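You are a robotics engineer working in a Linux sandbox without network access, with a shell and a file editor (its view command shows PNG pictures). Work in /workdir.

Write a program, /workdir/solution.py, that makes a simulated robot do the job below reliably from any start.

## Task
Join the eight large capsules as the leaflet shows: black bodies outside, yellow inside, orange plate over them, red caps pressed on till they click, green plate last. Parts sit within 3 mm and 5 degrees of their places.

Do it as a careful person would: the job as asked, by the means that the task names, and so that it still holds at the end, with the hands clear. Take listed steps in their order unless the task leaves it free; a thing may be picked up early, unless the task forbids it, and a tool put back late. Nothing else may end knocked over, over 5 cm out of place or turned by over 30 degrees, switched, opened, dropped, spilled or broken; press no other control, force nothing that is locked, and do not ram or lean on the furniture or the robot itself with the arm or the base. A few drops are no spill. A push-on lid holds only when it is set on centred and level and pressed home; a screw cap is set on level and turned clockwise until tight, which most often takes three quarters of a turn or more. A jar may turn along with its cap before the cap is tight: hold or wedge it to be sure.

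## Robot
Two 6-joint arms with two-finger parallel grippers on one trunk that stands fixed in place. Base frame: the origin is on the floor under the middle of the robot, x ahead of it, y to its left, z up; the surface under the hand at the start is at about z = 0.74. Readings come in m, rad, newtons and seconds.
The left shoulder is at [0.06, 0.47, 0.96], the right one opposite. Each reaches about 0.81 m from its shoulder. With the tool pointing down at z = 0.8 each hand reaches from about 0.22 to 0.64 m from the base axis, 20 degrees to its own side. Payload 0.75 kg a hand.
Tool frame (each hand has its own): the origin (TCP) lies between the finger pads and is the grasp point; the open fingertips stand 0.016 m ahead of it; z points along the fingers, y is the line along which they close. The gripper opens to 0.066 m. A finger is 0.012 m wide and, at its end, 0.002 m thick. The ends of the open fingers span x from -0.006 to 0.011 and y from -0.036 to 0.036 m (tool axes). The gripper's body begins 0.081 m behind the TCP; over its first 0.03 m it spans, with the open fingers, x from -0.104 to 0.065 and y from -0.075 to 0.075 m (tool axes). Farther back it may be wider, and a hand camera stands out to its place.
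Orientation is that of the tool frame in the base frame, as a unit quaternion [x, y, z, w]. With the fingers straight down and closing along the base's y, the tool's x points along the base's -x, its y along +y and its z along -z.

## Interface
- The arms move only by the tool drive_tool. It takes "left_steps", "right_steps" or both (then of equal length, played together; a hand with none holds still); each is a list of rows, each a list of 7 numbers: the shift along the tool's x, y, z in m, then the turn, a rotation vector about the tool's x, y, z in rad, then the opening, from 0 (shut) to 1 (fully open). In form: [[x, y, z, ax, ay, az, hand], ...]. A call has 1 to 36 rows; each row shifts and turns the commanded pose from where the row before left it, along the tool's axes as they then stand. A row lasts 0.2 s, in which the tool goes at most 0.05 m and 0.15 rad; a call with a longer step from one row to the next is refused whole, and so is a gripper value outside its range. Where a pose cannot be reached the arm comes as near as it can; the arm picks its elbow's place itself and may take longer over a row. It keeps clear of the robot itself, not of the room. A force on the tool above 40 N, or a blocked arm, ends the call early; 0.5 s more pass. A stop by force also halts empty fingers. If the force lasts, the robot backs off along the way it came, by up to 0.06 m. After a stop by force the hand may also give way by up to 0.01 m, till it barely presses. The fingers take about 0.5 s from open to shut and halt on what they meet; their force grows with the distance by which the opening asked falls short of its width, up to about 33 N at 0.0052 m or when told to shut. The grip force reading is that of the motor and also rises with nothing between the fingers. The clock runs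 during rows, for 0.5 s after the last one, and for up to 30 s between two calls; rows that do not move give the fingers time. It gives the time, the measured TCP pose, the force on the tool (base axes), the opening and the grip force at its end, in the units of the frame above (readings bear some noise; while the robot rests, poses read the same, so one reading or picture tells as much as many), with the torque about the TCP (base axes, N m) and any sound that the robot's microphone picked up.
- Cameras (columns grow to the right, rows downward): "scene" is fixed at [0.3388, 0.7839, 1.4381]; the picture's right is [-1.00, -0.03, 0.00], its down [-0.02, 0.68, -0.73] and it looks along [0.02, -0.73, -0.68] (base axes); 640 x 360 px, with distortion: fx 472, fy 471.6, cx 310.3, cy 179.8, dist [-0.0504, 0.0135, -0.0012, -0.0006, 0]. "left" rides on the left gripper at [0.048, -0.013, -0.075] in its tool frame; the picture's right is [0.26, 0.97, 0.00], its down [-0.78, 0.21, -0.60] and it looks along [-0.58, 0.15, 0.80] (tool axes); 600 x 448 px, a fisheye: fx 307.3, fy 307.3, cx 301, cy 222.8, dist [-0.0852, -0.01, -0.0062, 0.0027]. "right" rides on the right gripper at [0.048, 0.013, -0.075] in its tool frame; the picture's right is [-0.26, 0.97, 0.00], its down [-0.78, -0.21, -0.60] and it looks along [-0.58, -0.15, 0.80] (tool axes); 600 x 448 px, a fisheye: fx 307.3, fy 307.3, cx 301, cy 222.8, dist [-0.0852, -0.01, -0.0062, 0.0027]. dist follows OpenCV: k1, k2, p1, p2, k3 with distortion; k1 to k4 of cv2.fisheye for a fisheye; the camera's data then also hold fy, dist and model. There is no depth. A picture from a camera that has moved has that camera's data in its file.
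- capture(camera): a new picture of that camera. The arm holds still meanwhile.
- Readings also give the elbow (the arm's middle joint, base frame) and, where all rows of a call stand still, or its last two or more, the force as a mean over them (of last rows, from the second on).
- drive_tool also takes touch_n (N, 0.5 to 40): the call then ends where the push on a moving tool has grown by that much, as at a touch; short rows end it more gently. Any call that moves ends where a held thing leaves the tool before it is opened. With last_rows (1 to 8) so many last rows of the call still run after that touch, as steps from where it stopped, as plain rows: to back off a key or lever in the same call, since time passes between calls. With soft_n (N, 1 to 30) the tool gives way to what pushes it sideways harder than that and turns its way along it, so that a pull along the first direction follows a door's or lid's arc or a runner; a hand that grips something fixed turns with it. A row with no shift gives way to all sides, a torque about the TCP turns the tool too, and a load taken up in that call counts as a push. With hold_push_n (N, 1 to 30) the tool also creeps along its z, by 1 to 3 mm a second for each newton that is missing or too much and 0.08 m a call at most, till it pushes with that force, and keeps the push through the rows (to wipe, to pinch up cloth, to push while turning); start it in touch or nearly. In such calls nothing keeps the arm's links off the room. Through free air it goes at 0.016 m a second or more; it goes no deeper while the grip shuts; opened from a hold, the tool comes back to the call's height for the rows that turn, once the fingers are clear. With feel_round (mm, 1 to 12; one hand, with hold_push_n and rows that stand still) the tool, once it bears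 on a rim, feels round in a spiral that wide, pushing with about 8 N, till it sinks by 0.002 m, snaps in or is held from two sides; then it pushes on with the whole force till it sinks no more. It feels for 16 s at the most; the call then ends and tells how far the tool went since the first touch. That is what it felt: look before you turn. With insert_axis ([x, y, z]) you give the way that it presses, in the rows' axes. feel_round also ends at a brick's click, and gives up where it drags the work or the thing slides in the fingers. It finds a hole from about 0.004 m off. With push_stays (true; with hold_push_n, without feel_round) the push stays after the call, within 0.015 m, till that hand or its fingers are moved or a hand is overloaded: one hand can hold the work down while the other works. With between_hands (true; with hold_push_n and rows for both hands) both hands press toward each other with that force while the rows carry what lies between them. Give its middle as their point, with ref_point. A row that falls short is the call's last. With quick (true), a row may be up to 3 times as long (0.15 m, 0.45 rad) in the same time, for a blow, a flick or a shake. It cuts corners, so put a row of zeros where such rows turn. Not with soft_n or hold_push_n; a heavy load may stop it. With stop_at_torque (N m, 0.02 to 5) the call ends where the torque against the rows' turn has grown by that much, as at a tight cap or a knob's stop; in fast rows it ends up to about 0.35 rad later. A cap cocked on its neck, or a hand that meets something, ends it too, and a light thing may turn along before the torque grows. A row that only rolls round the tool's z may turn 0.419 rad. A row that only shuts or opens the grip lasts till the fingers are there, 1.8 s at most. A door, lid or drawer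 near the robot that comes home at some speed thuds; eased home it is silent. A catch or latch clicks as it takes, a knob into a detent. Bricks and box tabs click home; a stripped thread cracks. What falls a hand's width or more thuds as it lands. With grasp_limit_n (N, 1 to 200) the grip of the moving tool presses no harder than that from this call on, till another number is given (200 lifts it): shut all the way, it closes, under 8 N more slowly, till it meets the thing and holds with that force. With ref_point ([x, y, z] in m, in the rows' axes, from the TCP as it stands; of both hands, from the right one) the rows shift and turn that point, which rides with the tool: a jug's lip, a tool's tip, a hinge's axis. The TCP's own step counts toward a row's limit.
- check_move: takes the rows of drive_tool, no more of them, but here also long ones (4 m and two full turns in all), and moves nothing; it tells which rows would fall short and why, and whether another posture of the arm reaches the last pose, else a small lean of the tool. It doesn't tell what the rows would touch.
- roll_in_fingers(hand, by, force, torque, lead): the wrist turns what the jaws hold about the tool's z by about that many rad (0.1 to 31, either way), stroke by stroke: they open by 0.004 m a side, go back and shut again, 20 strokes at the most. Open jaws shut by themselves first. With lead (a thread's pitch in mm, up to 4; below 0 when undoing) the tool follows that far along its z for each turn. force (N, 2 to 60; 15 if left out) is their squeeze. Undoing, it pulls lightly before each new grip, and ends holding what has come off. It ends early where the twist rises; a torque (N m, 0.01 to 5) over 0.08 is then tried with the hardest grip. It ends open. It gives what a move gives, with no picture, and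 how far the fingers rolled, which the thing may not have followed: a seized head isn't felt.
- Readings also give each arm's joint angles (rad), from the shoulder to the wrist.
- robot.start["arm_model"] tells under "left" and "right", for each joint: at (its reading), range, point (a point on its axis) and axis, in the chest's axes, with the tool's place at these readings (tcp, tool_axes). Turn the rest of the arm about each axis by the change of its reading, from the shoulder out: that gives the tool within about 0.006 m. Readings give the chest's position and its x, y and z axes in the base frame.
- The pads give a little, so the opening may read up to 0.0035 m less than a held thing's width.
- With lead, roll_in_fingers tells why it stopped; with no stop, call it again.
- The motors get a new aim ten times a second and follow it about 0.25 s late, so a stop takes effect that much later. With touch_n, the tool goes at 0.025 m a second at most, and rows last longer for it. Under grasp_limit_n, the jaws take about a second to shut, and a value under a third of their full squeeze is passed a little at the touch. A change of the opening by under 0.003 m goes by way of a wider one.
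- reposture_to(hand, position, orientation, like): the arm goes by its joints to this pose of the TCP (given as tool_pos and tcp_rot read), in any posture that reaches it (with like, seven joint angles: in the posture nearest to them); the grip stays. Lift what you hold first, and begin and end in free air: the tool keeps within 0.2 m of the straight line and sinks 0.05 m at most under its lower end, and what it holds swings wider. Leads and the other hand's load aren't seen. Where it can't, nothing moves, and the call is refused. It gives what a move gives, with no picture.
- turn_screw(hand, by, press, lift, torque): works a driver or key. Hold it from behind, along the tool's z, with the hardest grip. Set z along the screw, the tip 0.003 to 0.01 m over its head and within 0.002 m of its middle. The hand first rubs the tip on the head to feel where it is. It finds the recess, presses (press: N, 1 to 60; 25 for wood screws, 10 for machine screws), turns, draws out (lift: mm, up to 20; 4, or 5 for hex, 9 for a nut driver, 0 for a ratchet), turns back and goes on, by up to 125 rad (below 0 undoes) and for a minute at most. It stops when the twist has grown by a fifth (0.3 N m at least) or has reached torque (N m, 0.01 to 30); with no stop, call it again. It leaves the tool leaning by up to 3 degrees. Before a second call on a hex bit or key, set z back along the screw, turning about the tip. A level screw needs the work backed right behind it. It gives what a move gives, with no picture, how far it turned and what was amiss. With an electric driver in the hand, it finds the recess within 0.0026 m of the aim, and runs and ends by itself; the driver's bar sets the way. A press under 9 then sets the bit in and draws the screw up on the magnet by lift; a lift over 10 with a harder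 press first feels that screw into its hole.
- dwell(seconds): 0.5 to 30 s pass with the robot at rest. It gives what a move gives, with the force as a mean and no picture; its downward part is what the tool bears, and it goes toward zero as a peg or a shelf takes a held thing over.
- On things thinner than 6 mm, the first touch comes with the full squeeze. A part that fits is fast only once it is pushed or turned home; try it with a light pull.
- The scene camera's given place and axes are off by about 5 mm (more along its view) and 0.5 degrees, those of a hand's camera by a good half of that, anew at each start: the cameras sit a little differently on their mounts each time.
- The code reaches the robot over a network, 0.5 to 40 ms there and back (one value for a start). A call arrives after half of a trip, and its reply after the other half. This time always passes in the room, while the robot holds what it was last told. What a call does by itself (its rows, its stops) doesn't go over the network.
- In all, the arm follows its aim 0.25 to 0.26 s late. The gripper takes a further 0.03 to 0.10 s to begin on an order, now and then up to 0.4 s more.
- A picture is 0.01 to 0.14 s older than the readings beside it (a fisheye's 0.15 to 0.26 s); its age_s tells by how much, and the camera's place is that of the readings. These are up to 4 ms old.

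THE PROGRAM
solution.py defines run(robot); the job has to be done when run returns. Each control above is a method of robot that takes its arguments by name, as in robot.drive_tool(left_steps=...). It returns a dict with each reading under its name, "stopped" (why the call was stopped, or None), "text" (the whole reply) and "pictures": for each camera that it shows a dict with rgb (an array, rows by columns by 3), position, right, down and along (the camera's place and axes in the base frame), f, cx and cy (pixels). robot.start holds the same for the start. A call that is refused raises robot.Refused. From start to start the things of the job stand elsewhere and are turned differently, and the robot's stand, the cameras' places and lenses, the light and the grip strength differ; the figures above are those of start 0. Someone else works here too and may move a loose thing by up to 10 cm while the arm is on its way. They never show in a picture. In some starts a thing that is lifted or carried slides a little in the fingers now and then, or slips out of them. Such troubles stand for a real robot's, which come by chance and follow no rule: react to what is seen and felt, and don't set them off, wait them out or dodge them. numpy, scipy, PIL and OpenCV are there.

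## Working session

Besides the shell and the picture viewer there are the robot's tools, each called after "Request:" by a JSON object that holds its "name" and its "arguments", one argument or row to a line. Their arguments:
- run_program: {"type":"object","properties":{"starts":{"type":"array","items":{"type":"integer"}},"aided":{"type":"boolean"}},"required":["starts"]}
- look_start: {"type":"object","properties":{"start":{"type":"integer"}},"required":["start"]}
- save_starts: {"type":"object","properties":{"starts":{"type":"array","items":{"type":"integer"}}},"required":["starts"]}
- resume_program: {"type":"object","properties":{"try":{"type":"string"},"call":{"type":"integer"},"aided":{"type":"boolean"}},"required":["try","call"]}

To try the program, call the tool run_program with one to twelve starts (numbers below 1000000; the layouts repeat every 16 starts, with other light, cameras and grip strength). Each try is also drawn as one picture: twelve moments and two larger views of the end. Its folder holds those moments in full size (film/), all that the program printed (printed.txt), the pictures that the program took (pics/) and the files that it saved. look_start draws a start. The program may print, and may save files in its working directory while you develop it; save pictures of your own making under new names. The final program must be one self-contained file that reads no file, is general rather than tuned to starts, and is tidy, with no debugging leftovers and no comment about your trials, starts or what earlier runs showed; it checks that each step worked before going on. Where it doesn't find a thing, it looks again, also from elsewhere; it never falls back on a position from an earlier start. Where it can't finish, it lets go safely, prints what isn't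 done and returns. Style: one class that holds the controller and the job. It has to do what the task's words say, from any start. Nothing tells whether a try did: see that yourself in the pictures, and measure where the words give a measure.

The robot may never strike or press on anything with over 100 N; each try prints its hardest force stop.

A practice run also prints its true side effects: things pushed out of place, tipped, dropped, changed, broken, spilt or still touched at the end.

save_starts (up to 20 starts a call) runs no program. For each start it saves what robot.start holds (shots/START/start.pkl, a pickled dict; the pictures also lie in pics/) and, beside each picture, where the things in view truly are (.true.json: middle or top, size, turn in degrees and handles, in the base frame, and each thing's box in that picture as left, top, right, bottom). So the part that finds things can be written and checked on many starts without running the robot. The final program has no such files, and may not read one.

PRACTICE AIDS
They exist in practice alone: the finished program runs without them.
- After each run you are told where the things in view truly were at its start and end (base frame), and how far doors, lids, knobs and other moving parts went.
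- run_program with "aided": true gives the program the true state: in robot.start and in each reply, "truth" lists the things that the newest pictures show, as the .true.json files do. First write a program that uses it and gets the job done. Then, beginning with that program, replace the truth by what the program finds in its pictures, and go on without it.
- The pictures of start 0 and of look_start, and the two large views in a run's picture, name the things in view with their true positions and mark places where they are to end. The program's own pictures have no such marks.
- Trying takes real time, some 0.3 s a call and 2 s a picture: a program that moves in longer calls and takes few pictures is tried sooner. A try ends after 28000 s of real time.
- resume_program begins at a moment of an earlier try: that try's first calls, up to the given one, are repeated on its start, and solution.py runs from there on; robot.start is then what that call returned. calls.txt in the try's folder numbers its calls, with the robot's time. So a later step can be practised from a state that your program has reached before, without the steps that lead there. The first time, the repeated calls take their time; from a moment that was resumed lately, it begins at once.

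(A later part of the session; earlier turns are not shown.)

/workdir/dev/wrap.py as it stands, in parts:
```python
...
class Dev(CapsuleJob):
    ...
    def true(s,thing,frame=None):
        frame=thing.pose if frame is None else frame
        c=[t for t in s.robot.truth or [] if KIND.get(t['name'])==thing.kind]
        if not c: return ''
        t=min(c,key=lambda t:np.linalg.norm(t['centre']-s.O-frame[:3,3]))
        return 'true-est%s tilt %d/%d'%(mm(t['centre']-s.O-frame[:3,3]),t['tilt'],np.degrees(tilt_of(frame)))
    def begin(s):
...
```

Request:
{"name": "run_program", "arguments": {
  "starts": [83,85,87,91,92,93,94,80,81,84,86,90],
  "aided": true
}}

```text
start 83: the program ran to its end; ended at 1782 s after 1088 calls; force stops 0; side effects: none; picture: runs/036_start83/film.png
truly, at the start (base frame, m): large charcoal capsule body middle [0.515, 0.214, 0.769], turned -45.0 degrees; large turmeric capsule body middle [0.567, 0.076, 0.769], turned 161.0 degrees; large turmeric capsule body middle [0.607, -0.031, 0.757], turned 9.0 degrees; large charcoal capsule body middle [0.55, 0.221, 0.769], turned 56.0 degrees; large charcoal capsule body middle [0.28, 0.074, 0.769], turned -102.0 degrees; large turmeric capsule body middle [0.572, 0.018, 0.769], turned 146.0 degrees; large turmeric capsule body middle [0.316, 0.296, 0.769], turned 111.0 degrees; large charcoal capsule body middle [0.279, 0.12, 0.769], turned -129.0 degrees; large middle plate middle [0.345, 0.01, 0.767], turned -90.0 degrees; large capping plate middle [0.493, -0.326, 0.756], turned 84.0 degrees; large red cap middle [0.639, -0.107, 0.749], turned -155.0 degrees; large red cap middle [0.247, -0.036, 0.75], turned -133.0 degrees; large red cap middle [0.312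, -0.144, 0.762], turned 127.0 degrees; large red cap middle [0.394, -0.142, 0.762], turned -140.0 degrees; large red cap middle [0.539, -0.025, 0.762], turned -83.0 degrees; large red cap middle [0.398, -0.097, 0.762], turned -168.0 degrees
truly, at the end (base frame, m): large middle plate middle [0.47, 0.01, 0.781], turned -90.0 degrees; large capping plate middle [0.47, 0.01, 0.79], turned -90.0 degrees; large red cap middle [0.484, 0.064, 0.795], turned -173.0 degrees; large red cap middle [0.456, -0.008, 0.795], turned 51.0 degrees; large red cap middle [0.456, -0.044, 0.795], turned -78.0 degrees; large red cap middle [0.484, 0.028, 0.795], turned 63.0 degrees; large red cap middle [0.484, -0.044, 0.795], turned -23.0 degrees; large red cap middle [0.485, -0.008, 0.795], turned -60.0 degrees; large red cap middle [0.456, 0.064, 0.795], turned 31.0 degrees; large red cap middle [0.456, 0.028, 0.795], turned 1.0 degrees; cloth tray middle [0.375, -0.825, 0.762], turned -90.0 degrees; washing basket middle [0.417, 0.875, 0.77], turned -90.0 degrees
done

start 85: the program ran to its end; ended at 1622 s after 1015 calls; force stops 0; side effects: none; picture: runs/036_start85/film.png
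truly, at the start (base frame, m): large charcoal capsule body middle [0.401, 0.443, 0.757], turned -132.0 degrees; large turmeric capsule body middle [0.409, 0.288, 0.769], turned 17.0 degrees; large turmeric capsule body middle [0.404, 0.409, 0.769], turned 78.0 degrees; large charcoal capsule body middle [0.601, 0.454, 0.757], turned 16.0 degrees; large charcoal capsule body middle [0.363, 0.255, 0.757], turned -157.0 degrees; large turmeric capsule body middle [0.462, 0.486, 0.757], turned 88.0 degrees; large turmeric capsule body middle [0.646, 0.262, 0.769], turned -17.0 degrees; large charcoal capsule body middle [0.686, 0.193, 0.769], turned 173.0 degrees; large middle plate middle [0.445, 0.11, 0.767], turned -90.0 degrees; large capping plate middle [0.66, -0.103, 0.77], turned -90.0 degrees; large red cap middle [0.438, -0.262, 0.749], turned 50.0 degrees; large red cap middle [0.694, 0.163, 0.762], turned -170.0 degrees; large red cap middle [0.421, -0.146, 0.762], turned -135.0 degrees; large red cap middle [0.609, -0.231, 0.75], turned 164.0 degrees; large red cap middle [0.494, 0.243, 0.762], turned 158.0 degrees; large red cap middle [0.516, -0.055, 0.762], turned -90.0 degrees
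truly, at the end (base frame, m): large middle plate middle [0.57, 0.111, 0.781], turned -90.0 degrees; large capping plate middle [0.569, 0.111, 0.79], turned -90.0 degrees; large red cap middle [0.555, 0.164, 0.795], turned -106.0 degrees; large red cap middle [0.584, 0.093, 0.795], turned -140.0 degrees; large red cap middle [0.556, 0.056, 0.795], turned -45.0 degrees; large red cap middle [0.556, 0.092, 0.795], turned -176.0 degrees; large red cap middle [0.583, 0.128, 0.795], turned 43.0 degrees; large red cap middle [0.584, 0.056, 0.795], turned -44.0 degrees; large red cap middle [0.583, 0.164, 0.795], turned 179.0 degrees; large red cap middle [0.556, 0.128, 0.795], turned 153.0 degrees; cloth tray middle [0.475, -0.725, 0.762], turned -90.0 degrees
done

start 87: the program ran to its end; ended at 1452 s after 949 calls; force stops 0; side effects: none; picture: runs/036_start87/film.png
truly, at the start (base frame, m): large charcoal capsule body middle [0.5, 0.199, 0.769], turned -128.0 degrees; large turmeric capsule body middle [0.288, -0.066, 0.769], turned 27.0 degrees; large turmeric capsule body middle [0.545, -0.199, 0.769], turned -67.0 degrees; large charcoal capsule body middle [0.416, 0.169, 0.769], turned 141.0 degrees; large charcoal capsule body middle [0.392, 0.265, 0.757], turned -32.0 degrees; large turmeric capsule body middle [0.31, 0.079, 0.769], turned 175.0 degrees; large turmeric capsule body middle [0.387, -0.215, 0.769], turned -77.0 degrees; large charcoal capsule body middle [0.576, 0.095, 0.769], turned -140.0 degrees; large middle plate middle [0.345, -0.09, 0.767], turned -90.0 degrees; large capping plate middle [0.548, -0.466, 0.746], turned -12.0 degrees; large red cap middle [0.522, -0.362, 0.762], turned -45.0 degrees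; large red cap middle [0.538, -0.315, 0.762], turned -36.0 degrees; large red cap middle [0.262, -0.184, 0.75], turned -97.0 degrees; large red cap middle [0.499, -0.234, 0.762], turned 9.0 degrees; large red cap middle [0.34, -0.428, 0.75], turned -22.0 degrees; large red cap middle [0.639, -0.24, 0.749], turned 138.0 degrees
truly, at the end (base frame, m): large charcoal capsule body middle [0.456, -0.144, 0.781], turned 159.0 degrees; large turmeric capsule body middle [0.456, -0.108, 0.781], turned 145.0 degrees; large turmeric capsule body middle [0.484, -0.108, 0.781], turned -49.0 degrees; large charcoal capsule body middle [0.484, -0.036, 0.781], turned -99.0 degrees; large charcoal capsule body middle [0.456, -0.036, 0.781], turned 170.0 degrees; large turmeric capsule body middle [0.456, -0.072, 0.781], turned 101.0 degrees; large turmeric capsule body middle [0.484, -0.072, 0.781], turned 63.0 degrees; large charcoal capsule body middle [0.484, -0.144, 0.781], turned -22.0 degrees; large middle plate middle [0.47, -0.09, 0.781], turned 90.0 degrees; large capping plate middle [0.47, -0.09, 0.79], turned -90.0 degrees; large red cap middle [0.484, -0.108, 0.795], turned -105.0 degrees; large red cap middle [0.456, -0.072, 0.795], turned 105.0 degrees; large red cap middle [0.456, -0.144, 0.795], turned 11.0 degrees; large red cap middle [0.456, -0.108, 0.795], turned 105.0 degrees; large red cap middle [0.484, -0.144, 0.795], turned -39.0 degrees; large red cap middle [0.456, -0.036, 0.795], turned 98.0 degrees
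done

start 91: the program ran to its end; ended at 1487 s after 960 calls; force stops 0; side effects: none; picture: runs/036_start91/film.png
truly, at the start (base frame, m): large charcoal capsule body middle [0.377, 0.238, 0.757], turned 29.0 degrees; large turmeric capsule body middle [0.488, 0.075, 0.769], turned -79.0 degrees; large turmeric capsule body middle [0.369, 0.273, 0.757], turned 49.0 degrees; large charcoal capsule body middle [0.478, 0.262, 0.757], turned 28.0 degrees; large charcoal capsule body middle [0.426, 0.268, 0.757], turned -44.0 degrees; large turmeric capsule body middle [0.539, 0.124, 0.769], turned -24.0 degrees; large turmeric capsule body middle [0.307, 0.046, 0.769], turned -107.0 degrees; large charcoal capsule body middle [0.553, 0.039, 0.769], turned 11.0 degrees; large middle plate middle [0.345, -0.09, 0.767], turned -90.0 degrees; large capping plate middle [0.576, -0.39, 0.758], turned -1.0 degrees; large red cap middle [0.51, -0.244, 0.762], turned -166.0 degrees; large red cap middle [0.278, -0.137, 0.762], turned 122.0 degrees; large red cap middle [0.314, -0.311, 0.762], turned 50.0 degrees; large red cap middle [0.373, -0.212, 0.762], turned -142.0 degrees; large red cap middle [0.319, -0.456, 0.75], turned 155.0 degrees; large red cap middle [0.29, -0.074, 0.762], turned -104.0 degrees
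truly, at the end (base frame, m): large charcoal capsule body middle [0.484, -0.036, 0.781], turned 145.0 degrees; large turmeric capsule body middle [0.484, -0.108, 0.781], turned -12.0 degrees; large turmeric capsule body middle [0.456, -0.072, 0.781], turned -101.0 degrees; large charcoal capsule body middle [0.456, -0.144, 0.781], turned -27.0 degrees; large charcoal capsule body middle [0.456, -0.037, 0.781], turned 136.0 degrees; large turmeric capsule body middle [0.484, -0.072, 0.781], turned 9.0 degrees; large turmeric capsule body middle [0.456, -0.108, 0.781], turned 174.0 degrees; large charcoal capsule body middle [0.484, -0.144, 0.781], turned -76.0 degrees; large middle plate middle [0.47, -0.091, 0.781], turned 90.0 degrees; large capping plate middle [0.47, -0.091, 0.79], turned 90.0 degrees; large red cap middle [0.484, -0.144, 0.795], turned 179.0 degrees; large red cap middle [0.456, -0.144, 0.795], turned -169.0 degrees; large red cap middle [0.456, -0.108, 0.795], turned -146.0 degrees; large red cap middle [0.484, -0.072, 0.795], turned -11.0 degrees; large red cap middle [0.456, -0.037, 0.795], turned 98.0 degrees; large red cap middle [0.484, -0.036, 0.795], turned 24.0 degrees
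done

start 92: the program ran to its end; ended at 1715 s after 1074 calls; force stops 0; side effects: none; picture: runs/036_start92/film.png
truly, at the start (base frame, m): large charcoal capsule body middle [0.346, 0.355, 0.769], turned 46.0 degrees; large turmeric capsule body middle [0.451, 0.073, 0.769], turned -105.0 degrees; large turmeric capsule body middle [0.608, 0.235, 0.769], turned 158.0 degrees; large charcoal capsule body middle [0.44, -0.07, 0.769], turned 12.0 degrees; large charcoal capsule body middle [0.334, 0.391, 0.757], turned 33.0 degrees; large turmeric capsule body middle [0.373, -0.061, 0.769], turned -159.0 degrees; large turmeric capsule body middle [0.454, 0.253, 0.769], turned -26.0 degrees; large charcoal capsule body middle [0.455, 0.135, 0.769], turned 4.0 degrees; large middle plate middle [0.395, 0.06, 0.767], turned -90.0 degrees; large capping plate middle [0.622, 0.023, 0.758], turned 91.0 degrees; large red cap middle [0.302, -0.179, 0.75], turned -36.0 degrees; large red cap middle [0.297, 0.178, 0.75], turned 66.0 degrees; large red cap middle [0.453, 0.104, 0.762], turned -89.0 degrees; large red cap middle [0.655, -0.226, 0.75], turned -157.0 degrees; large red cap middle [0.549, -0.125, 0.762], turned 15.0 degrees; large red cap middle [0.347, -0.239, 0.762], turned -23.0 degrees
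truly, at the end (base frame, m): large middle plate middle [0.52, 0.06, 0.781], turned -90.0 degrees; large capping plate middle [0.467, 0.045, 0.775], turned 90.0 degrees; large red cap middle [0.506, 0.006, 0.795], turned 165.0 degrees; large red cap middle [0.534, 0.078, 0.795], turned -69.0 degrees; large red cap middle [0.534, 0.005, 0.795], turned -135.0 degrees; large red cap middle [0.534, 0.113, 0.795], turned 93.0 degrees; large red cap middle [0.533, 0.042, 0.795], turned 29.0 degrees; large red cap middle [0.507, 0.042, 0.795], turned 142.0 degrees; large red cap middle [0.507, 0.113, 0.795], turned 177.0 degrees; large red cap middle [0.507, 0.078, 0.795], turned 166.0 degrees; cloth tray middle [0.425, -0.775, 0.762], turned -90.0 degrees; green t-shirt middle [0.471, 0.8, 0.77], its own corners (two of the hem, then the upper outer ends) [[0.371, 0.816, 0.746], [0.515, 0.882, 0.753], [0.513, 0.854, 0.745], [0.391, 0.758, 0.745]], the middle of its top edge [0.506, 0.781, 0.754], 22% lying open
not done: step 18 (green)

start 93: the program ran to its end; ended at 1771 s after 1102 calls; force stops 0; side effects: none; picture: runs/036_start93/film.png
truly, at the start (base frame, m): large charcoal capsule body middle [0.299, 0.067, 0.747], turned 95.0 degrees; large turmeric capsule body middle [0.375, 0.259, 0.757], turned -71.0 degrees; large turmeric capsule body middle [0.33, -0.006, 0.769], turned 63.0 degrees; large charcoal capsule body middle [0.578, 0.202, 0.769], turned 56.0 degrees; large charcoal capsule body middle [0.516, 0.285, 0.757], turned -176.0 degrees; large turmeric capsule body middle [0.459, -0.23, 0.769], turned 51.0 degrees; large turmeric capsule body middle [0.557, 0.114, 0.769], turned -20.0 degrees; large charcoal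 capsule body middle [0.562, 0.047, 0.769], turned -87.0 degrees; large middle plate middle [0.395, -0.09, 0.767], turned -90.0 degrees; large capping plate middle [0.578, -0.435, 0.756], turned -75.0 degrees; large red cap middle [0.306, -0.276, 0.75], turned 44.0 degrees; large red cap middle [0.389, -0.469, 0.75], turned -107.0 degrees; large red cap middle [0.453, -0.101, 0.762], turned 178.0 degrees; large red cap middle [0.34, -0.298, 0.762], turned 78.0 degrees; large red cap middle [0.594, 0.01, 0.762], turned 19.0 degrees; large red cap middle [0.467, -0.357, 0.762], turned 99.0 degrees
truly, at the end (base frame, m): large charcoal capsule body middle [0.506, -0.144, 0.781], turned -11.0 degrees; large turmeric capsule body middle [0.506, -0.071, 0.781], turned 102.0 degrees; large turmeric capsule body middle [0.506, -0.108, 0.781], turned -78.0 degrees; large charcoal capsule body middle [0.534, -0.035, 0.781], turned 83.0 degrees; large charcoal capsule body middle [0.506, -0.036, 0.781], turned -64.0 degrees; large turmeric capsule body middle [0.534, -0.108, 0.781], turned -90.0 degrees; large turmeric capsule body middle [0.534, -0.071, 0.781], turned 16.0 degrees; large charcoal capsule body middle [0.534, -0.144, 0.781], turned -177.0 degrees; large middle plate middle [0.519, -0.089, 0.781], turned -90.0 degrees; large capping plate middle [0.519, -0.09, 0.802], turned -90.0 degrees; large red cap middle [0.506, -0.144, 0.795], turned -128.0 degrees; large red cap middle [0.506, -0.071, 0.795], turned -82.0 degrees; large red cap middle [0.534, -0.035, 0.795], turned -108.0 degrees; large red cap middle [0.534, -0.071, 0.795], turned -53.0 degrees; large red cap middle [0.506, -0.108, 0.795], turned -31.0 degrees; large red cap middle [0.506, -0.036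, 0.795], turned -179.0 degrees
done

start 94: the program ran to its end; ended at 1900 s after 1131 calls; force stops 0; side effects: none; picture: runs/036_start94/film.png
truly, at the start (base frame, m): large charcoal capsule body middle [0.42, 0.225, 0.769], turned -6.0 degrees; large turmeric capsule body middle [0.677, 0.223, 0.769], turned -146.0 degrees; large turmeric capsule body middle [0.618, 0.172, 0.769], turned -42.0 degrees; large charcoal capsule body middle [0.673, -0.051, 0.769], turned 77.0 degrees; large charcoal capsule body middle [0.382, 0.252, 0.769], turned 57.0 degrees; large turmeric capsule body middle [0.504, 0.218, 0.769], turned -100.0 degrees; large turmeric capsule body middle [0.358, -0.027, 0.757], turned 90.0 degrees; large charcoal capsule body middle [0.391, 0.295, 0.769], turned -84.0 degrees; large middle plate middle [0.445, 0.01, 0.767], turned -90.0 degrees; large capping plate middle [0.511, -0.398, 0.746], turned -7.0 degrees; large red cap middle [0.425, -0.263, 0.762], turned 143.0 degrees; large red cap middle [0.379, -0.323, 0.75], turned 156.0 degrees; large red cap middle [0.538, -0.282, 0.762], turned -137.0 degrees; large red cap middle [0.687, -0.124, 0.762], turned 162.0 degrees; large red cap middle [0.61, -0.256, 0.762], turned 141.0 degrees; large red cap middle [0.469, -0.138, 0.762], turned -127.0 degrees
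truly, at the end (base frame, m): large middle plate middle [0.568, 0.01, 0.781], turned -90.0 degrees; large capping plate middle [0.568, 0.01, 0.79], turned -90.0 degrees; large red cap middle [0.555, -0.008, 0.795], turned -45.0 degrees; large red cap middle [0.554, 0.064, 0.795], turned 18.0 degrees; large red cap middle [0.554, -0.043, 0.795], turned 166.0 degrees; large red cap middle [0.583, -0.044, 0.795], turned 133.0 degrees; large red cap middle [0.583, 0.028, 0.795], turned 145.0 degrees; large red cap middle [0.583, -0.008, 0.795], turned 170.0 degrees; large red cap middle [0.583, 0.064, 0.795], turned -80.0 degrees; large red cap middle [0.555, 0.028, 0.795], turned 45.0 degrees; cloth tray middle [0.475, -0.825, 0.762], turned -90.0 degrees
done

start 80: the program ran to its end; ended at 1410 s after 918 calls; force stops 0; side effects: none; picture: runs/036_start80/film.png
truly, at the start (base frame, m): large charcoal capsule body middle [0.464, 0.371, 0.757], turned 73.0 degrees; large turmeric capsule body middle [0.247, 0.027, 0.757], turned -11.0 degrees; large turmeric capsule body middle [0.278, 0.096, 0.769], turned -41.0 degrees; large charcoal capsule body middle [0.501, 0.209, 0.769], turned -117.0 degrees; large charcoal capsule body middle [0.338, 0.333, 0.757], turned 119.0 degrees; large turmeric capsule body middle [0.258, 0.229, 0.757], turned 29.0 degrees; large turmeric capsule body middle [0.518, 0.335, 0.757], turned 127.0 degrees; large charcoal capsule body middle [0.548, 0.153, 0.769], turned -35.0 degrees; large middle plate middle [0.345, 0.01, 0.767], turned -90.0 degrees; large capping plate middle [0.56, -0.203, 0.77], turned -90.0 degrees; large red cap middle [0.626, -0.261, 0.75], turned 163.0 degrees; large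 red cap middle [0.421, -0.246, 0.762], turned 117.0 degrees; large red cap middle [0.404, -0.192, 0.762], turned 146.0 degrees; large red cap middle [0.506, -0.346, 0.75], turned 20.0 degrees; large red cap middle [0.58, 0.057, 0.762], turned 12.0 degrees; large red cap middle [0.568, 0.016, 0.762], turned -108.0 degrees
truly, at the end (base frame, m): large charcoal capsule body middle [0.456, 0.064, 0.781], turned -87.0 degrees; large turmeric capsule body middle [0.457, 0.028, 0.781], turned -59.0 degrees; large middle plate middle [0.47, 0.01, 0.781], turned -90.0 degrees; large capping plate middle [0.47, 0.01, 0.79], turned -90.0 degrees; large red cap middle [0.457, 0.028, 0.795], turned -167.0 degrees; large red cap middle [0.456, -0.008, 0.795], turned -75.0 degrees; large red cap middle [0.456, -0.044, 0.795], turned -60.0 degrees; large red cap middle [0.456, 0.064, 0.795], turned -136.0 degrees; large red cap middle [0.484, 0.028, 0.795], turned 75.0 degrees; large red cap middle [0.484, -0.008, 0.795], turned -75.0 degrees; large red cap middle [0.484, 0.064, 0.795], turned -77.0 degrees; large red cap middle [0.484, -0.044, 0.795], turned -49.0 degrees; green t-shirt middle [0.421, 0.75, 0.77], its own corners (two of the hem, then the upper outer ends) [[0.321, 0.766, 0.746], [0.465, 0.832, 0.753], [0.463, 0.804, 0.745], [0.341, 0.708, 0.745]], the middle of its top edge [0.456, 0.731, 0.754], 22% lying open; cloth tray middle [0.375, -0.825, 0.762], turned -90.0 degrees; washing basket middle [0.417, 0.875, 0.77], turned -90.0 degrees
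done

start 81: the program ran to its end; ended at 1471 s after 949 calls; force stops 0; side effects: none; picture: runs/036_start81/film.png
truly, at the start (base frame, m): large charcoal capsule body middle [0.596, 0.068, 0.769], turned -8.0 degrees; large turmeric capsule body middle [0.585, 0.435, 0.757], turned 60.0 degrees; large turmeric capsule body middle [0.351, 0.29, 0.769], turned 10.0 degrees; large charcoal capsule body middle [0.599, 0.164, 0.769], turned 12.0 degrees; large charcoal capsule body middle [0.546, 0.288, 0.769], turned -51.0 degrees; large turmeric capsule body middle [0.311, 0.346, 0.757], turned -76.0 degrees; large turmeric capsule body middle [0.356, 0.248, 0.769], turned -113.0 degrees; large charcoal capsule body middle [0.613, 0.254, 0.769], turned -103.0 degrees; large middle plate middle [0.395, 0.11, 0.767], turned -90.0 degrees; large capping plate middle [0.578, -0.214, 0.756], turned -179.0 degrees; large red cap middle [0.312, -0.119, 0.75], turned -145.0 degrees; large red cap middle [0.39, -0.055, 0.762], turned 61.0 degrees; large red cap middle [0.597, -0.108, 0.762], turned 79.0 degrees; large red cap middle [0.451, 0.041, 0.762], turned 157.0 degrees; large red cap middle [0.556, -0.062, 0.762], turned 7.0 degrees; large red cap middle [0.33, 0.088, 0.762], turned 160.0 degrees
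truly, at the end (base frame, m): large middle plate middle [0.519, 0.11, 0.781], turned 90.0 degrees; large capping plate middle [0.52, 0.11, 0.802], turned 90.0 degrees; large red cap middle [0.506, 0.164, 0.795], turned 47.0 degrees; large red cap middle [0.506, 0.056, 0.795], turned 58.0 degrees; large red cap middle [0.506, 0.092, 0.795], turned -158.0 degrees; large red cap middle [0.534, 0.091, 0.795], turned 144.0 degrees; large red cap middle [0.534, 0.128, 0.795], turned 33.0 degrees; large red cap middle [0.534, 0.164, 0.795], turned 66.0 degrees; large red cap middle [0.506, 0.128, 0.795], turned -3.0 degrees; large red cap middle [0.534, 0.056, 0.795], turned -45.0 degrees; cloth tray middle [0.425, -0.725, 0.762], turned -90.0 degrees; green t-shirt middle [0.471, 0.85, 0.77], its own corners (two of the hem, then the upper outer ends) [[0.371, 0.866, 0.746], [0.515, 0.932, 0.753], [0.513, 0.904, 0.745], [0.391, 0.808, 0.745]], the middle of its top edge [0.506, 0.831, 0.754], 22% lying open
done

start 84: the program ran to its end; ended at 1322 s after 789 calls; force stops 1, the hardest at 40 N; side effects: none; picture: runs/036_start84/film.png
truly, at the start (base frame, m): large charcoal capsule body middle [0.346, 0.161, 0.769], turned -79.0 degrees; large turmeric capsule body middle [0.36, 0.125, 0.769], turned 170.0 degrees; large turmeric capsule body middle [0.655, -0.078, 0.757], turned -61.0 degrees; large charcoal capsule body middle [0.327, 0.052, 0.769], turned 27.0 degrees; large charcoal capsule body middle [0.329, -0.025, 0.769], turned 157.0 degrees; large turmeric capsule body middle [0.607, 0.228, 0.769], turned -31.0 degrees; large turmeric capsule body middle [0.445, -0.023, 0.769], turned -93.0 degrees; large charcoal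 capsule body middle [0.547, 0.165, 0.769], turned -9.0 degrees; large middle plate middle [0.395, -0.04, 0.767], turned -90.0 degrees; large capping plate middle [0.61, -0.253, 0.77], turned -90.0 degrees; large red cap middle [0.367, -0.35, 0.762], turned -170.0 degrees; large red cap middle [0.617, -0.029, 0.762], turned 89.0 degrees; large red cap middle [0.41, -0.375, 0.75], turned 55.0 degrees; large red cap middle [0.424, -0.292, 0.762], turned -104.0 degrees; large red cap middle [0.519, -0.348, 0.762], turned -115.0 degrees; large red cap middle [0.541, -0.262, 0.762], turned 25.0 degrees
truly, at the end (base frame, m): large charcoal capsule body middle [0.503, 0.012, 0.781], turned 157.0 degrees; large turmeric capsule body middle [0.503, -0.06, 0.781], turned 130.0 degrees; large turmeric capsule body middle [0.531, -0.024, 0.781], turned -29.0 degrees; large charcoal capsule body middle [0.503, -0.096, 0.781], turned -56.0 degrees; large charcoal capsule body middle [0.531, -0.096, 0.781], turned 59.0 degrees; large turmeric capsule body middle [0.503, -0.024, 0.781], turned -76.0 degrees; large turmeric capsule body middle [0.531, -0.06, 0.781], turned -135.0 degrees; large charcoal capsule body middle [0.53, 0.012, 0.781], turned -127.0 degrees; large middle plate middle [0.516, -0.042, 0.781], turned -90.0 degrees; large capping plate middle [0.516, -0.042, 0.79], turned -90.0 degrees; large red cap middle [0.503, -0.06, 0.795], turned 41.0 degrees; large red cap middle [0.531, -0.06, 0.795], turned 105.0 degrees; large red cap middle [0.503, 0.012, 0.795], turned 163.0 degrees; large red cap middle [0.53, 0.012, 0.795], turned -8.0 degrees; large red cap middle [0.503, -0.096, 0.795], turned 16.0 degrees; large red cap middle [0.531, -0.024, 0.795], turned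 -80.0 degrees
done

start 86: the program ran to its end; ended at 1459 s after 901 calls; force stops 0; side effects: none; picture: runs/036_start86/film.png
truly, at the start (base frame, m): large charcoal capsule body middle [0.268, 0.079, 0.757], turned 38.0 degrees; large turmeric capsule body middle [0.549, 0.103, 0.769], turned -54.0 degrees; large turmeric capsule body middle [0.544, 0.206, 0.769], turned -28.0 degrees; large charcoal capsule body middle [0.395, 0.144, 0.769], turned 16.0 degrees; large charcoal capsule body middle [0.289, 0.254, 0.769], turned 24.0 degrees; large turmeric capsule body middle [0.497, 0.346, 0.757], turned 148.0 degrees; large turmeric capsule body middle [0.575, 0.0, 0.769], turned -128.0 degrees; large charcoal capsule body middle [0.279, 0.296, 0.769], turned 53.0 degrees; large middle plate middle [0.345, 0.01, 0.767], turned -90.0 degrees; large capping plate middle [0.56, -0.203, 0.77], turned -90.0 degrees; large red cap middle [0.401, -0.211, 0.762], turned -79.0 degrees; large red cap middle [0.645, -0.242, 0.75], turned -100.0 degrees; large red cap middle [0.283, -0.318, 0.75], turned 63.0 degrees; large red cap middle [0.489, -0.356, 0.75], turned 91.0 degrees; large red cap middle [0.393, -0.269, 0.762], turned 180.0 degrees; large red cap middle [0.331, -0.272, 0.762], turned 9.0 degrees
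truly, at the end (base frame, m): large turmeric capsule body middle [0.456, -0.008, 0.781], turned -60.0 degrees; large charcoal capsule body middle [0.456, -0.044, 0.781], turned -134.0 degrees; large middle plate middle [0.469, 0.009, 0.781], turned -90.0 degrees; large capping plate middle [0.47, 0.009, 0.79], turned -90.0 degrees; large red cap middle [0.484, -0.008, 0.795], turned 100.0 degrees; large red cap middle [0.456, -0.008, 0.795], turned -84.0 degrees; large red cap middle [0.456, 0.064, 0.795], turned -171.0 degrees; large red cap middle [0.455, 0.027, 0.795], turned -104.0 degrees; large red cap middle [0.484, 0.064, 0.795], turned -36.0 degrees; large red cap middle [0.456, -0.044, 0.795], turned 164.0 degrees; large red cap middle [0.484, -0.045, 0.795], turned -64.0 degrees; large red cap middle [0.484, 0.028, 0.795], turned 116.0 degrees; green t-shirt middle [0.421, 0.75, 0.77], its own corners (two of the hem, then the upper outer ends) [[0.321, 0.766, 0.746], [0.465, 0.832, 0.753], [0.463, 0.804, 0.745], [0.341, 0.708, 0.745]], the middle of its top edge [0.456, 0.731, 0.754], 22% lying open; cloth tray middle [0.375, -0.825, 0.762], turned -90.0 degrees; washing basket middle [0.417, 0.875, 0.77], turned -90.0 degrees
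done

start 90: the program ran to its end; ended at 1328 s after 871 calls; force stops 0; side effects: none; picture: runs/036_start90/film.png
truly, at the start (base frame, m): large charcoal capsule body middle [0.612, 0.113, 0.769], turned -69.0 degrees; large turmeric capsule body middle [0.592, 0.307, 0.769], turned 74.0 degrees; large turmeric capsule body middle [0.615, 0.074, 0.769], turned -25.0 degrees; large charcoal capsule body middle [0.541, 0.256, 0.769], turned -52.0 degrees; large charcoal capsule body middle [0.476, 0.424, 0.757], turned 95.0 degrees; large turmeric capsule body middle [0.355, 0.271, 0.769], turned 114.0 degrees; large turmeric capsule body middle [0.59, 0.351, 0.769], turned 111.0 degrees; large charcoal capsule body middle [0.559, 0.408, 0.757], turned -115.0 degrees; large middle plate middle [0.395, 0.06, 0.767], turned -90.0 degrees; large capping plate middle [0.61, -0.153, 0.77], turned -90.0 degrees; large red cap middle [0.316, -0.027, 0.75], turned 162.0 degrees; large red cap middle [0.475, 0.196, 0.762], turned 5.0 degrees; large red cap middle [0.594, 0.04, 0.762], turned 129.0 degrees; large red cap middle [0.514, -0.288, 0.75], turned 42.0 degrees; large red cap middle [0.309, 0.04, 0.75], turned 0.0 degrees; large red cap middle [0.345, -0.243, 0.762], turned 118.0 degrees
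truly, at the end (base frame, m): large middle plate middle [0.52, 0.061, 0.781], turned -90.0 degrees; large capping plate middle [0.52, 0.06, 0.79], turned -90.0 degrees; large red cap middle [0.534, 0.114, 0.795], turned -17.0 degrees; large red cap middle [0.534, 0.043, 0.795], turned 107.0 degrees; large red cap middle [0.534, 0.006, 0.795], turned 166.0 degrees; large red cap middle [0.506, 0.079, 0.795], turned -20.0 degrees; large red cap middle [0.534, 0.078, 0.795], turned 104.0 degrees; large red cap middle [0.506, 0.042, 0.795], turned -82.0 degrees; large red cap middle [0.506, 0.006, 0.795], turned 45.0 degrees; large red cap middle [0.506, 0.114, 0.795], turned 141.0 degrees; cloth tray middle [0.425, -0.775, 0.762], turned -90.0 degrees; green t-shirt middle [0.471, 0.8, 0.77], its own corners (two of the hem, then the upper outer ends) [[0.371, 0.816, 0.746], [0.515, 0.882, 0.753], [0.513, 0.854, 0.745], [0.391, 0.758, 0.745]], the middle of its top edge [0.506, 0.781, 0.754], 22% lying open
done
```

```bash
cd /workdir; for d in runs/036_*; do echo "== $d"; grep "DROP" $d/dev.log | sed 's/true-est//; s/\[0\.7.*//' | awk '{printf "%s/%s %s>%s;", $4*1000,$5*1000,substr($6,1,1),substr($7,1,1)} END{print ""}'; grep "SETBACK\|STRAIGHT\|PRESS\|SEARCH\|FETCH\|out of reach\|SIDE\|stopped" $d/dev.log | cut -c1-140; done
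```

```text
== runs/036_start80
21/48 T>T;17/0 T>T;17/24 T>F;17/48 F>T;17/0 T>T;17/24 T>T;21/48 T>F;17/48 F>T;17/0 T>T;17/48 T>T;21/0 T>T;
  46   103 SETBACK do_step the yellow part is not where it was seen
  55   118 SETBACK do_step the yellow part is not where it was seen
   #763 ['stopped in row 9 (right hand): the held thing left the tool; the commanded pose is now the measured one']
 763  1210 SETBACK trial the right arm was stopped: stopped in row 9 (right hand): the held thing left the tool; the commanded pose is now t
== runs/036_start81
17/24 T>T;17/0 T>T;21/48 T>T;17/24 T>F;17/24 F>T;17/24 T>T;17/24 T>T;21/0 T>T;21/0 T>T;21/0 T>T;17/48 T>T;17/48 T>F;
== runs/036_start83
21/0 T>F;21/24 F>F;17/48 F>T;17/0 T>T;17/24 T>T;17/0 T>T;17/48 T>T;17/24 T>T;17/24 T>T;21/24 T>F;17/24 F>F;21/48 F>T;
 609  1021   SIDE 180 lead 0.05 -> 180 lead 0.21 calls 2
 874  1477 SETBACK do_step the green part is not in its seat
== runs/036_start84

 738  1211 SETBACK do_step the green part is not in its seat
   #768 ["right hand out of reach, approached as far as the arm can: row 1 (row 1: the arm can't take that pose from this posture; short by 
   #776 ['stopped in row 5 (right hand): the force on the tool passed its limit at 40 N (the readings are from after the stop); the commande
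 776  1287 SETBACK trial the right arm was stopped: stopped in row 5 (right hand): the force on the tool passed its limit at 40 N (the readi
== runs/036_start85
21/0 T>F;21/24 F>F;21/24 F>F;21/24 F>T;17/48 T>T;21/48 T>T;17/0 T>T;17/24 T>T;21/0 T>F;21/48 F>T;17/0 T>F;17/48 F>T;
 600   978   PRESS (-14.0,-18.0,794.5) tilt 0.0
== runs/036_start86
21/24 T>F;17/24 F>T;17/24 T>T;17/24 T>T;17/24 T>T;21/48 T>T;17/48 T>T;17/0 T>T;21/24 T>T;21/24 T>T;21/0 T>T;21/0 T>T;
 323   570 SETBACK do_step the red part has moved
 673  1129 SETBACK do_step the green part is not in its seat
== runs/036_start87
21/24 T>F;17/48 F>T;21/0 T>F;21/24 F>T;17/24 T>T;17/0 T>F;21/48 F>T;21/24 T>T;21/48 T>T;21/0 T>T;21/48 T>T;21/0 T>T;
 730  1165 SETBACK do_step the green part has moved
== runs/036_start90
21/24 T>T;17/48 T>T;17/24 T>T;17/24 T>T;21/48 T>T;21/0 T>T;17/48 T>T;21/48 T>T;21/24 T>T;17/0 T>T;17/0 T>T;21/48 T>T;
== runs/036_start91
21/0 T>T;17/48 T>T;17/48 T>F;21/24 F>F;21/48 F>T;17/48 T>T;21/0 T>T;21/48 T>T;17/24 T>T;17/24 T>F;17/24 F>F;17/48 F>T;
== runs/036_start92

 410   617   PRESS (14.0,-54.0,794.5) tilt 0.0
 425   648 SETBACK do_step the red part is not where it was seen
 633  1000   PRESS (14.0,54.0,794.5) tilt 0.0
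   #980 ['stopped in row 12 (left hand): the held thing left the tool; the commanded pose is now the measured one']
 980  1494 SETBACK do_step the left arm was stopped: stopped in row 12 (left hand): the held thing left the tool; the commanded pose is now 
 980  1494 SETBACK check_grip the green part is not in the left hand
 982  1498 SEARCH green
 989  1518 SETBACK do_step the green part has moved
 994  1524 SETBACK do_step the green part has moved
 999  1532 SETBACK do_step the green part has moved
1000  1533 SEARCH green
1039  1645 SETBACK do_step the green part has moved
1044  1653 SETBACK do_step the green part has moved
1049  1660 SETBACK do_step the green part has moved
1054  1667 SETBACK do_step the green part has moved
1059  1675 SETBACK do_step the green part has moved
1063  1690 SETBACK trial no hand gets at the green part
== runs/036_start93
21/48 T>T;21/24 T>T;17/24 T>T;17/24 T>T;21/24 T>F;21/24 F>T;17/48 T>T;17/24 T>T;17/48 T>T;21/0 T>T;17/48 T>T;21/48 T>F;
 206   384   STRAIGHTEN (-3.2,2.9,0.0)
 323   564   SIDE 90 lead 0.06 -> 90 lead 0.16 calls 2
== runs/036_start94
17/0 T>T;21/48 T>T;17/48 T>T;17/0 T>F;17/24 F>T;21/0 T>T;21/24 T>T;17/48 T>T;17/0 T>T;17/48 T>T;21/24 T>T;21/48 T>T;
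 604   989   PRESS (14.0,54.0,794.5) tilt 0.0
 704  1155 SETBACK do_step the red part is not where it was seen
 705  1157 SEARCH red
 720  1192   SIDE 90 lead 0.06 -> 90 lead 0.13 calls 2
```

```bash
cd /workdir; cat runs/036_*/dev.log | grep "DROP" | awk '{k=$4" "$5" "$6; n[k]++; s[k]+=($7=="True")} END{for(k in n) print k, s[k]"/"n[k]}' | sort -k3,3 -k2,2; echo; for s in 84 83 86; do echo == $s; awk '/STEP 17/{f=1} f' runs/036_start$s/dev.log | grep -v "is_seated\|settle\|hold gap" | cut -c1-260 | head -32; done
```

```text
0.017 0.024 False 3/5
0.021 0.024 False 3/7
0.017 0.048 False 6/6
0.021 0.048 False 4/4
0.017 0.0 True 12/15
0.021 0.0 True 13/17
0.017 0.024 True 18/21
0.021 0.024 True 8/12
0.017 0.048 True 15/17
0.021 0.048 True 13/15

== 84
 629  1022 STEP 17 green
 635  1030   inspect (91.2,-212.9,769.1) lead 0.00 true-est(0.8,-0.1,0.9) tilt 0/0
 635  1030   route right cost 0.2 final pitch -30
 638  1040   confirm sc 57 sh 0.38 moved (0.2,-0.2,0.2) true-est(0.6,0.1,0.7) tilt 0/0
 642  1044    look sc 5 sh 0.07 step (-0.0,0.1,0.1)
 642  1044   confirm sc 54 sh 0.40 moved (-1.0,1.3,0.9) true-est(1.6,-1.2,-0.2) tilt 0/0
 660  1066   lower left 18.7  (1.3,0.3,34.6)-2 (2.3,0.5,33.4)2 (1.6,0.2,28.4)3 (0.2,-0.0,23.0)1 (0.7,0.1,18.7)1
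 673  1094   LOOSEN (0.2,-0.8,8.2) tilt 4.9
 677  1099    look sc 4 sh 0.09 step (0.1,0.0,-0.1)
 682  1106    look sc 14 sh 0.20 step (0.4,0.1,-0.1)
 682  1106    held at right [4, 3, 0] y -37 ('(1.0,1.0,21.5)', 1)
 693  1119   LOOSEN (2.0,-0.5,11.1) tilt 5.1
 697  1125    look sc 9 sh 0.18 step (0.2,0.1,-0.1)
 703  1133    held at right [7, 4, 0] y -37 ('(0.0,-1.0,20.5)', 2)
 716  1166   LOOSEN (0.4,-0.2,13.1) tilt -1.3
 727  1188    held at right [8, 5, -3] y 35 ('(0.0,-1.0,15.5)', 2)
 738  1211 SETBACK do_step the green part is not in its seat
 739  1213 STEP 17 green
 747  1227   LOOSEN (0.3,-0.2,9.0) tilt -4.0
 766  1262    held at right [5, 2, 10] y 41 ('(0.0,1.0,-0.5)', 0)
   #768 ["right hand out of reach, approached as far as the arm can: row 1 (row 1: the arm can't take that pose from this posture; short by 0.0 m and 0.07 rad)"]
 771  1270   seated true-est(0.0,0.0,-0.5) tilt 0/0
 773  1279   LOOSEN (-0.3,-0.4,0.0) tilt -0.4
   #776 ['stopped in row 5 (right hand): the force on the tool passed its limit at 40 N (the readings are from after the stop); the commanded pose is now the measured one']
 776  1287 SETBACK trial the right arm was stopped: stopped in row 5 (right hand): the force on the tool passed its limit at 40 N (the readings are from after the stop); the commanded pose is now the measured one
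== 83
 753  1270 STEP 17 green
 759  1279   inspect (23.1,-336.9,756.9) lead 0.00 true-est(-0.1,0.9,-0.9) tilt 6/5
 759  1279   route right cost 0.1 final pitch -24
 761  1284   confirm sc 71 sh 0.46 moved (-0.1,-0.2,0.3) true-est(-0.0,1.1,-1.2) tilt 6/5
 769  1294    look sc 2 sh 0.46 step (-0.0,0.0,0.1)
 769  1294   confirm sc 51 sh 0.39 moved (-0.2,0.2,-0.2) true-est(0.2,1.0,-1.0) tilt 6/5
 792  1328   lower left 19.1  (0.8,-0.0,33.7)-2 (0.8,0.4,32.3)1 (1.7,0.5,30.5)2 (1.2,0.7,25.5)2 (1.1,1.0,19.1)2
 804  1349   LOOSEN (-0.1,0.0,12.1) tilt -5.2
 809  1363    look sc 14 sh 0.12 step (-0.1,-0.0,0.3)
 816  1372    held at right [4, 4, -3] y 34 ('(0.0,-1.0,14.5)', 2)
 828  1396   LOOSEN (0.7,0.8,14.8) tilt -0.2
 839  1414    held at right [8, 7, -4] y 35 ('(0.0,-1.0,15.5)', 1)
 850  1435   LOOSEN (0.5,-0.8,9.8) tilt 4.8
 863  1457    held at right [-1, -1, -2] y -35 ('(0.0,0.0,17.5)', 0)
 874  1477 SETBACK do_step the green part is not in its seat
 875  1479 STEP 17 green
 883  1490   LOOSEN (-0.1,-0.2,12.1) tilt -5.1
 894  1514    held at right [0, 0, -3] y 35 ('(-1.0,-1.0,15.5)', 1)
 899  1520   seated true-est(1.0,0.0,-0.5) tilt 0/0
 901  1529   LOOSEN (0.8,-0.2,-0.3) tilt -0.1
 905  1537    look sc 13 sh 0.20 step (0.1,0.1,-0.0)
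 913  1548    held at right [7, 7, -2] y 0 ('(0.0,0.0,20.5)', 0)
 918  1555 DROP 0.021 0.0 True False true-est(0.0,-1.0,11.5) tilt 5/0 [0.795, 0.795, 0.795, 0.795, 0.795, 0.795, 0.795, 0.795]
 918  1555   LOOSEN (0.2,-0.7,10.0) tilt -0.4
 927  1566    held at right [5, 5, -1] y 24 ('(0.0,0.0,21.5)', 5)
 932  1572 DROP 0.021 0.024 False False true-est(0.0,-1.0,13.5) tilt 0/0 [0.795, 0.795, 0.795, 0.795, 0.795, 0.795, 0.795, 0.795]
 932  1572   LOOSEN (0.1,-0.7,13.8) tilt 0.0
 942  1584    held at right [-4, -4, -1] y -49 ('(0.0,0.0,17.5)', 0)
 947  1590 DROP 0.017 0.048 False True true-est(0.0,-1.0,-0.5) tilt 0/0 [0.795, 0.795, 0.795, 0.795, 0.795, 0.795, 0.795, 0.795]
 947  1590   LOOSEN (0.5,-0.3,0.0) tilt -0.1
 956  1600    held at right [4, 3, -1] y -0 ('(0.0,0.0,13.5)', 0)
 961  1607 DROP 0.017 0.0 True True true-est(0.0,0.0,-0.5) tilt 0/0 [0.795, 0.795, 0.795, 0.795, 0.795, 0.795, 0.795, 0.795]
== 86
 561   932 STEP 17 green
 567   940   inspect (90.3,-212.7,771.2) lead 0.00 true-est(-0.3,-0.3,-1.2) tilt 0/0
 567   940   route right cost 0.2 final pitch -25
 570   955   confirm sc 63 sh 0.42 moved (-0.4,-0.3,-0.4) true-est(0.0,0.0,-0.7) tilt 0/0
 574   959   confirm sc 57 sh 0.42 moved (-0.1,0.3,-0.0) true-est(0.1,-0.3,-0.7) tilt 0/0
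 593   983   lower left 19.2  (1.4,0.6,33.9)-2 (0.0,-0.3,30.4)1 (-0.6,-1.2,27.2)1 (-0.5,-1.0,26.8)2 (0.1,0.5,19.2)2
 606  1011   LOOSEN (0.5,-0.5,9.5) tilt 4.8
 618  1027    held at right [4, 2, 0] y -35 ('(0.0,0.0,17.5)', 0)
 629  1041   LOOSEN (1.0,-0.4,8.9) tilt -4.6
 638  1053    held at right [3, 3, -3] y 35 ('(-1.0,0.0,14.5)', 1)
 651  1086   LOOSEN (0.1,-0.6,14.6) tilt 2.3
 656  1099    look sc 9 sh 0.16 step (0.1,0.0,-0.1)
 661  1105    held at right [1, 1, -2] y -37 ('(-1.0,0.0,18.5)', 4)
 673  1129 SETBACK do_step the green part is not in its seat
 674  1131 STEP 17 green
 682  1145   LOOSEN (0.6,-0.1,12.1) tilt -5.1
 694  1173    held at right [8, 6, -3] y 35 ('(0.0,-1.0,15.5)', 1)
 706  1195   LOOSEN (0.4,-0.3,10.1) tilt -4.7
 718  1218    held at right [6, 5, -2] y 34 ('(0.0,0.0,14.5)', 0)
 723  1224   seated true-est(0.0,0.0,-0.5) tilt 0/0
 725  1233   LOOSEN (0.4,-0.3,0.1) tilt 0.2
 735  1249    held at right [8, 5, -2] y -24 ('(-1.0,-1.0,16.5)', 1)
 740  1255 DROP 0.021 0.024 True False true-est(0.0,0.0,10.5) tilt 6/0 [0.795, 0.795, 0.795, 0.795, 0.795, 0.795]
 740  1255   LOOSEN (0.5,-0.2,11.5) tilt 4.5
 751  1268    held at right [-5, -3, -1] y -26 ('(0.0,-1.0,16.5)', 3)
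 756  1274 DROP 0.017 0.024 False True true-est(0.0,0.0,-0.5) tilt 0/0 [0.795, 0.795, 0.795, 0.795, 0.795, 0.795]
 756  1274   LOOSEN (0.6,0.1,-0.2) tilt -0.2
 765  1285    held at right [1, 2, -3] y 24 ('(-1.0,-1.0,12.5)', 1)
 770  1292 DROP 0.017 0.024 True True true-est(0.0,-1.0,-0.5) tilt 0/0 [0.795, 0.795, 0.795, 0.795, 0.795, 0.795]
 770  1292   LOOSEN (0.2,-0.4,0.6) tilt -0.0
 779  1303    held at right [0, 1, 0] y 24 ('(-1.0,0.0,15.5)', 0)
 784  1310 DROP 0.017 0.024 True True true-est(-1.0,0.0,-0.5) tilt 0/0 [0.795, 0.795, 0.795, 0.795, 0.795, 0.795]
```

```bash
cd /workdir; awk '/STEP 17/{f=1} f' runs/036_start92/dev.log | grep -v "settle" | cut -c1-200 | head -60
```

```text
 931  1415 STEP 17 green
 933  1418   is_seated False sc 0.00 true-est(28.0,-1.0,0.5) tilt 0/0
 937  1424   inspect (102.2,-36.4,758.8) lead 0.00 true-est(-0.2,-0.6,-0.8) tilt 0/0
 937  1424   route left cost 8.6 via (-125.0,0.0,770.5) pitch -25
 939  1427   confirm sc 64 sh 0.45 moved (0.1,-1.1,0.4) true-est(-0.3,0.5,-1.2) tilt 0/0
 945  1434    look sc 6 sh 0.27 step (-0.2,0.0,-0.1)
 945  1434   confirm sc 54 sh 0.42 moved (0.5,0.1,-0.6) true-est(0.2,0.3,-0.6) tilt 0/0
 951  1442    look sc 6 sh 0.16 step (-0.2,0.0,-0.0)
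 951  1442   hold gap 33.9 sc 64 sh 0.47 chg (-0.2,1.8,-0.4) [ 0.3 -0.2 -0.3] true-est(-0.3,-0.3,-0.4) tilt 1/0
 953  1447   hold gap 33.9 sc 62 sh 0.46 chg (-0.1,0.2,0.2) [-0. -0. -0.] true-est(0.6,0.3,-0.4) tilt 0/0
 955  1449   hold gap 33.9 sc 65 sh 0.48 chg (-0.0,-0.0,0.0) [ 0.  -0.1  0. ] true-est(0.2,0.9,-0.9) tilt 1/0
 958  1453   lower left 0.7  (0.5,-0.3,4.9)-2 (0.3,-0.0,0.7)2
 963  1459   inspect (-124.3,1.2,770.9) lead 0.00 true-est(0.3,-0.2,-0.9) tilt 0/1
 963  1459   route left cost 0.2 final pitch -30
 966  1475    look sc 9 sh 0.29 step (-0.4,-0.0,-0.1)
 966  1475   confirm sc 59 sh 0.39 moved (-0.6,0.5,-0.1) true-est(0.9,-0.7,-0.9) tilt 0/1
 970  1479    look sc 0 sh 0.00 step (-0.0,0.0,0.0)
 970  1479   confirm sc 38 sh 0.28 moved (-1.5,-1.3,0.3) true-est(2.5,0.6,-1.1) tilt 0/1
 979  1491    look sc 4 sh 0.14 step (0.0,0.0,0.1)
 979  1491   hold gap 57.1 sc 40 sh 0.31 chg (-0.2,0.3,0.3) [-0.  -0.8  0.1] true-est(1.1,0.0,0.0) tilt 0/1
   #980 ['stopped in row 12 (left hand): the held thing left the tool; the commanded pose is now the measured one']
 980  1494 SETBACK do_step the left arm was stopped: stopped in row 12 (left hand): the held thing left the tool; the commanded pose is now the measured one
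 980  1494 SETBACK check_grip the green part is not in the left hand
 982  1498 STEP 17 green
 982  1498 SEARCH green
 984  1503   found ['(-56.0,-32.0,765.0)']
 986  1508   inspect (-50.5,-15.0,759.3) lead 0.00 true-est(-2.5,0.0,15.7) tilt 37/0
 986  1508   route left cost 7.9 via (-125.0,0.0,770.5) pitch -19
 989  1518   confirm sc 30 sh 0.20 moved (-5.5,-5.0,5.7) true-est(3.0,5.0,10.0) tilt 37/0
 989  1518 SETBACK do_step the green part has moved
 990  1519 STEP 17 green
 992  1522   inspect (-50.5,-15.9,762.9) lead 0.00 true-est(-2.5,0.9,12.1) tilt 37/0
 992  1522   route left cost 7.9 via (-125.0,0.0,770.5) pitch -19
 994  1524   confirm sc 19 sh 0.13 moved (-5.5,-4.1,2.1) true-est(3.0,5.0,10.0) tilt 37/0
 994  1524 SETBACK do_step the green part has moved
 995  1526 STEP 17 green
 997  1529   inspect (-50.7,-14.5,763.8) lead 0.00 true-est(-2.3,-0.5,11.2) tilt 37/2
 997  1529   route left cost 7.9 via (-125.0,0.0,770.5) pitch -22
 999  1532   confirm sc 17 sh 0.12 moved (-1.3,-5.5,1.2) true-est(-1.0,5.0,10.0) tilt 37/0
 999  1532 SETBACK do_step the green part has moved
1000  1533 STEP 17 green
1000  1533 SEARCH green
1033  1621   found ['(-52.0,-16.0,765.0)']
1036  1634   inspect (-51.3,-16.6,753.4) lead 0.00 true-est(-1.7,1.6,21.6) tilt 37/1
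1036  1634   route left cost 7.9 via (-125.0,0.0,770.5) pitch -23
1039  1645   confirm sc 13 sh 0.10 moved (-0.7,-3.4,11.6) true-est(-1.0,5.0,10.0) tilt 37/0
1039  1645 SETBACK do_step the green part has moved
1040  1647 STEP 17 green
1042  1650   inspect (-50.2,-19.2,760.5) lead 0.00 true-est(-2.8,4.2,14.5) tilt 37/0
1042  1650   route left cost 7.9 via (-125.0,0.0,770.5) pitch -24
1044  1653   confirm sc 21 sh 0.15 moved (-1.8,-0.8,4.5) true-est(-1.0,5.0,10.0) tilt 37/0
1044  1653 SETBACK do_step the green part has moved
1045  1654 STEP 17 green
1047  1657   inspect (-50.5,-16.5,760.3) lead 0.00 true-est(-2.5,1.5,14.7) tilt 37/1
1047  1657   route left cost 7.9 via (-125.0,0.0,770.5) pitch -23
1049  1660   confirm sc 17 sh 0.12 moved (-1.5,-3.5,4.7) true-est(-1.0,5.0,10.0) tilt 37/0
1049  1660 SETBACK do_step the green part has moved
1050  1662 STEP 17 green
1052  1665   inspect (-50.5,-17.1,760.1) lead 0.00 true-est(-2.5,2.1,14.9) tilt 37/0
1052  1665   route left cost 7.9 via (-125.0,0.0,770.5) pitch -19
```

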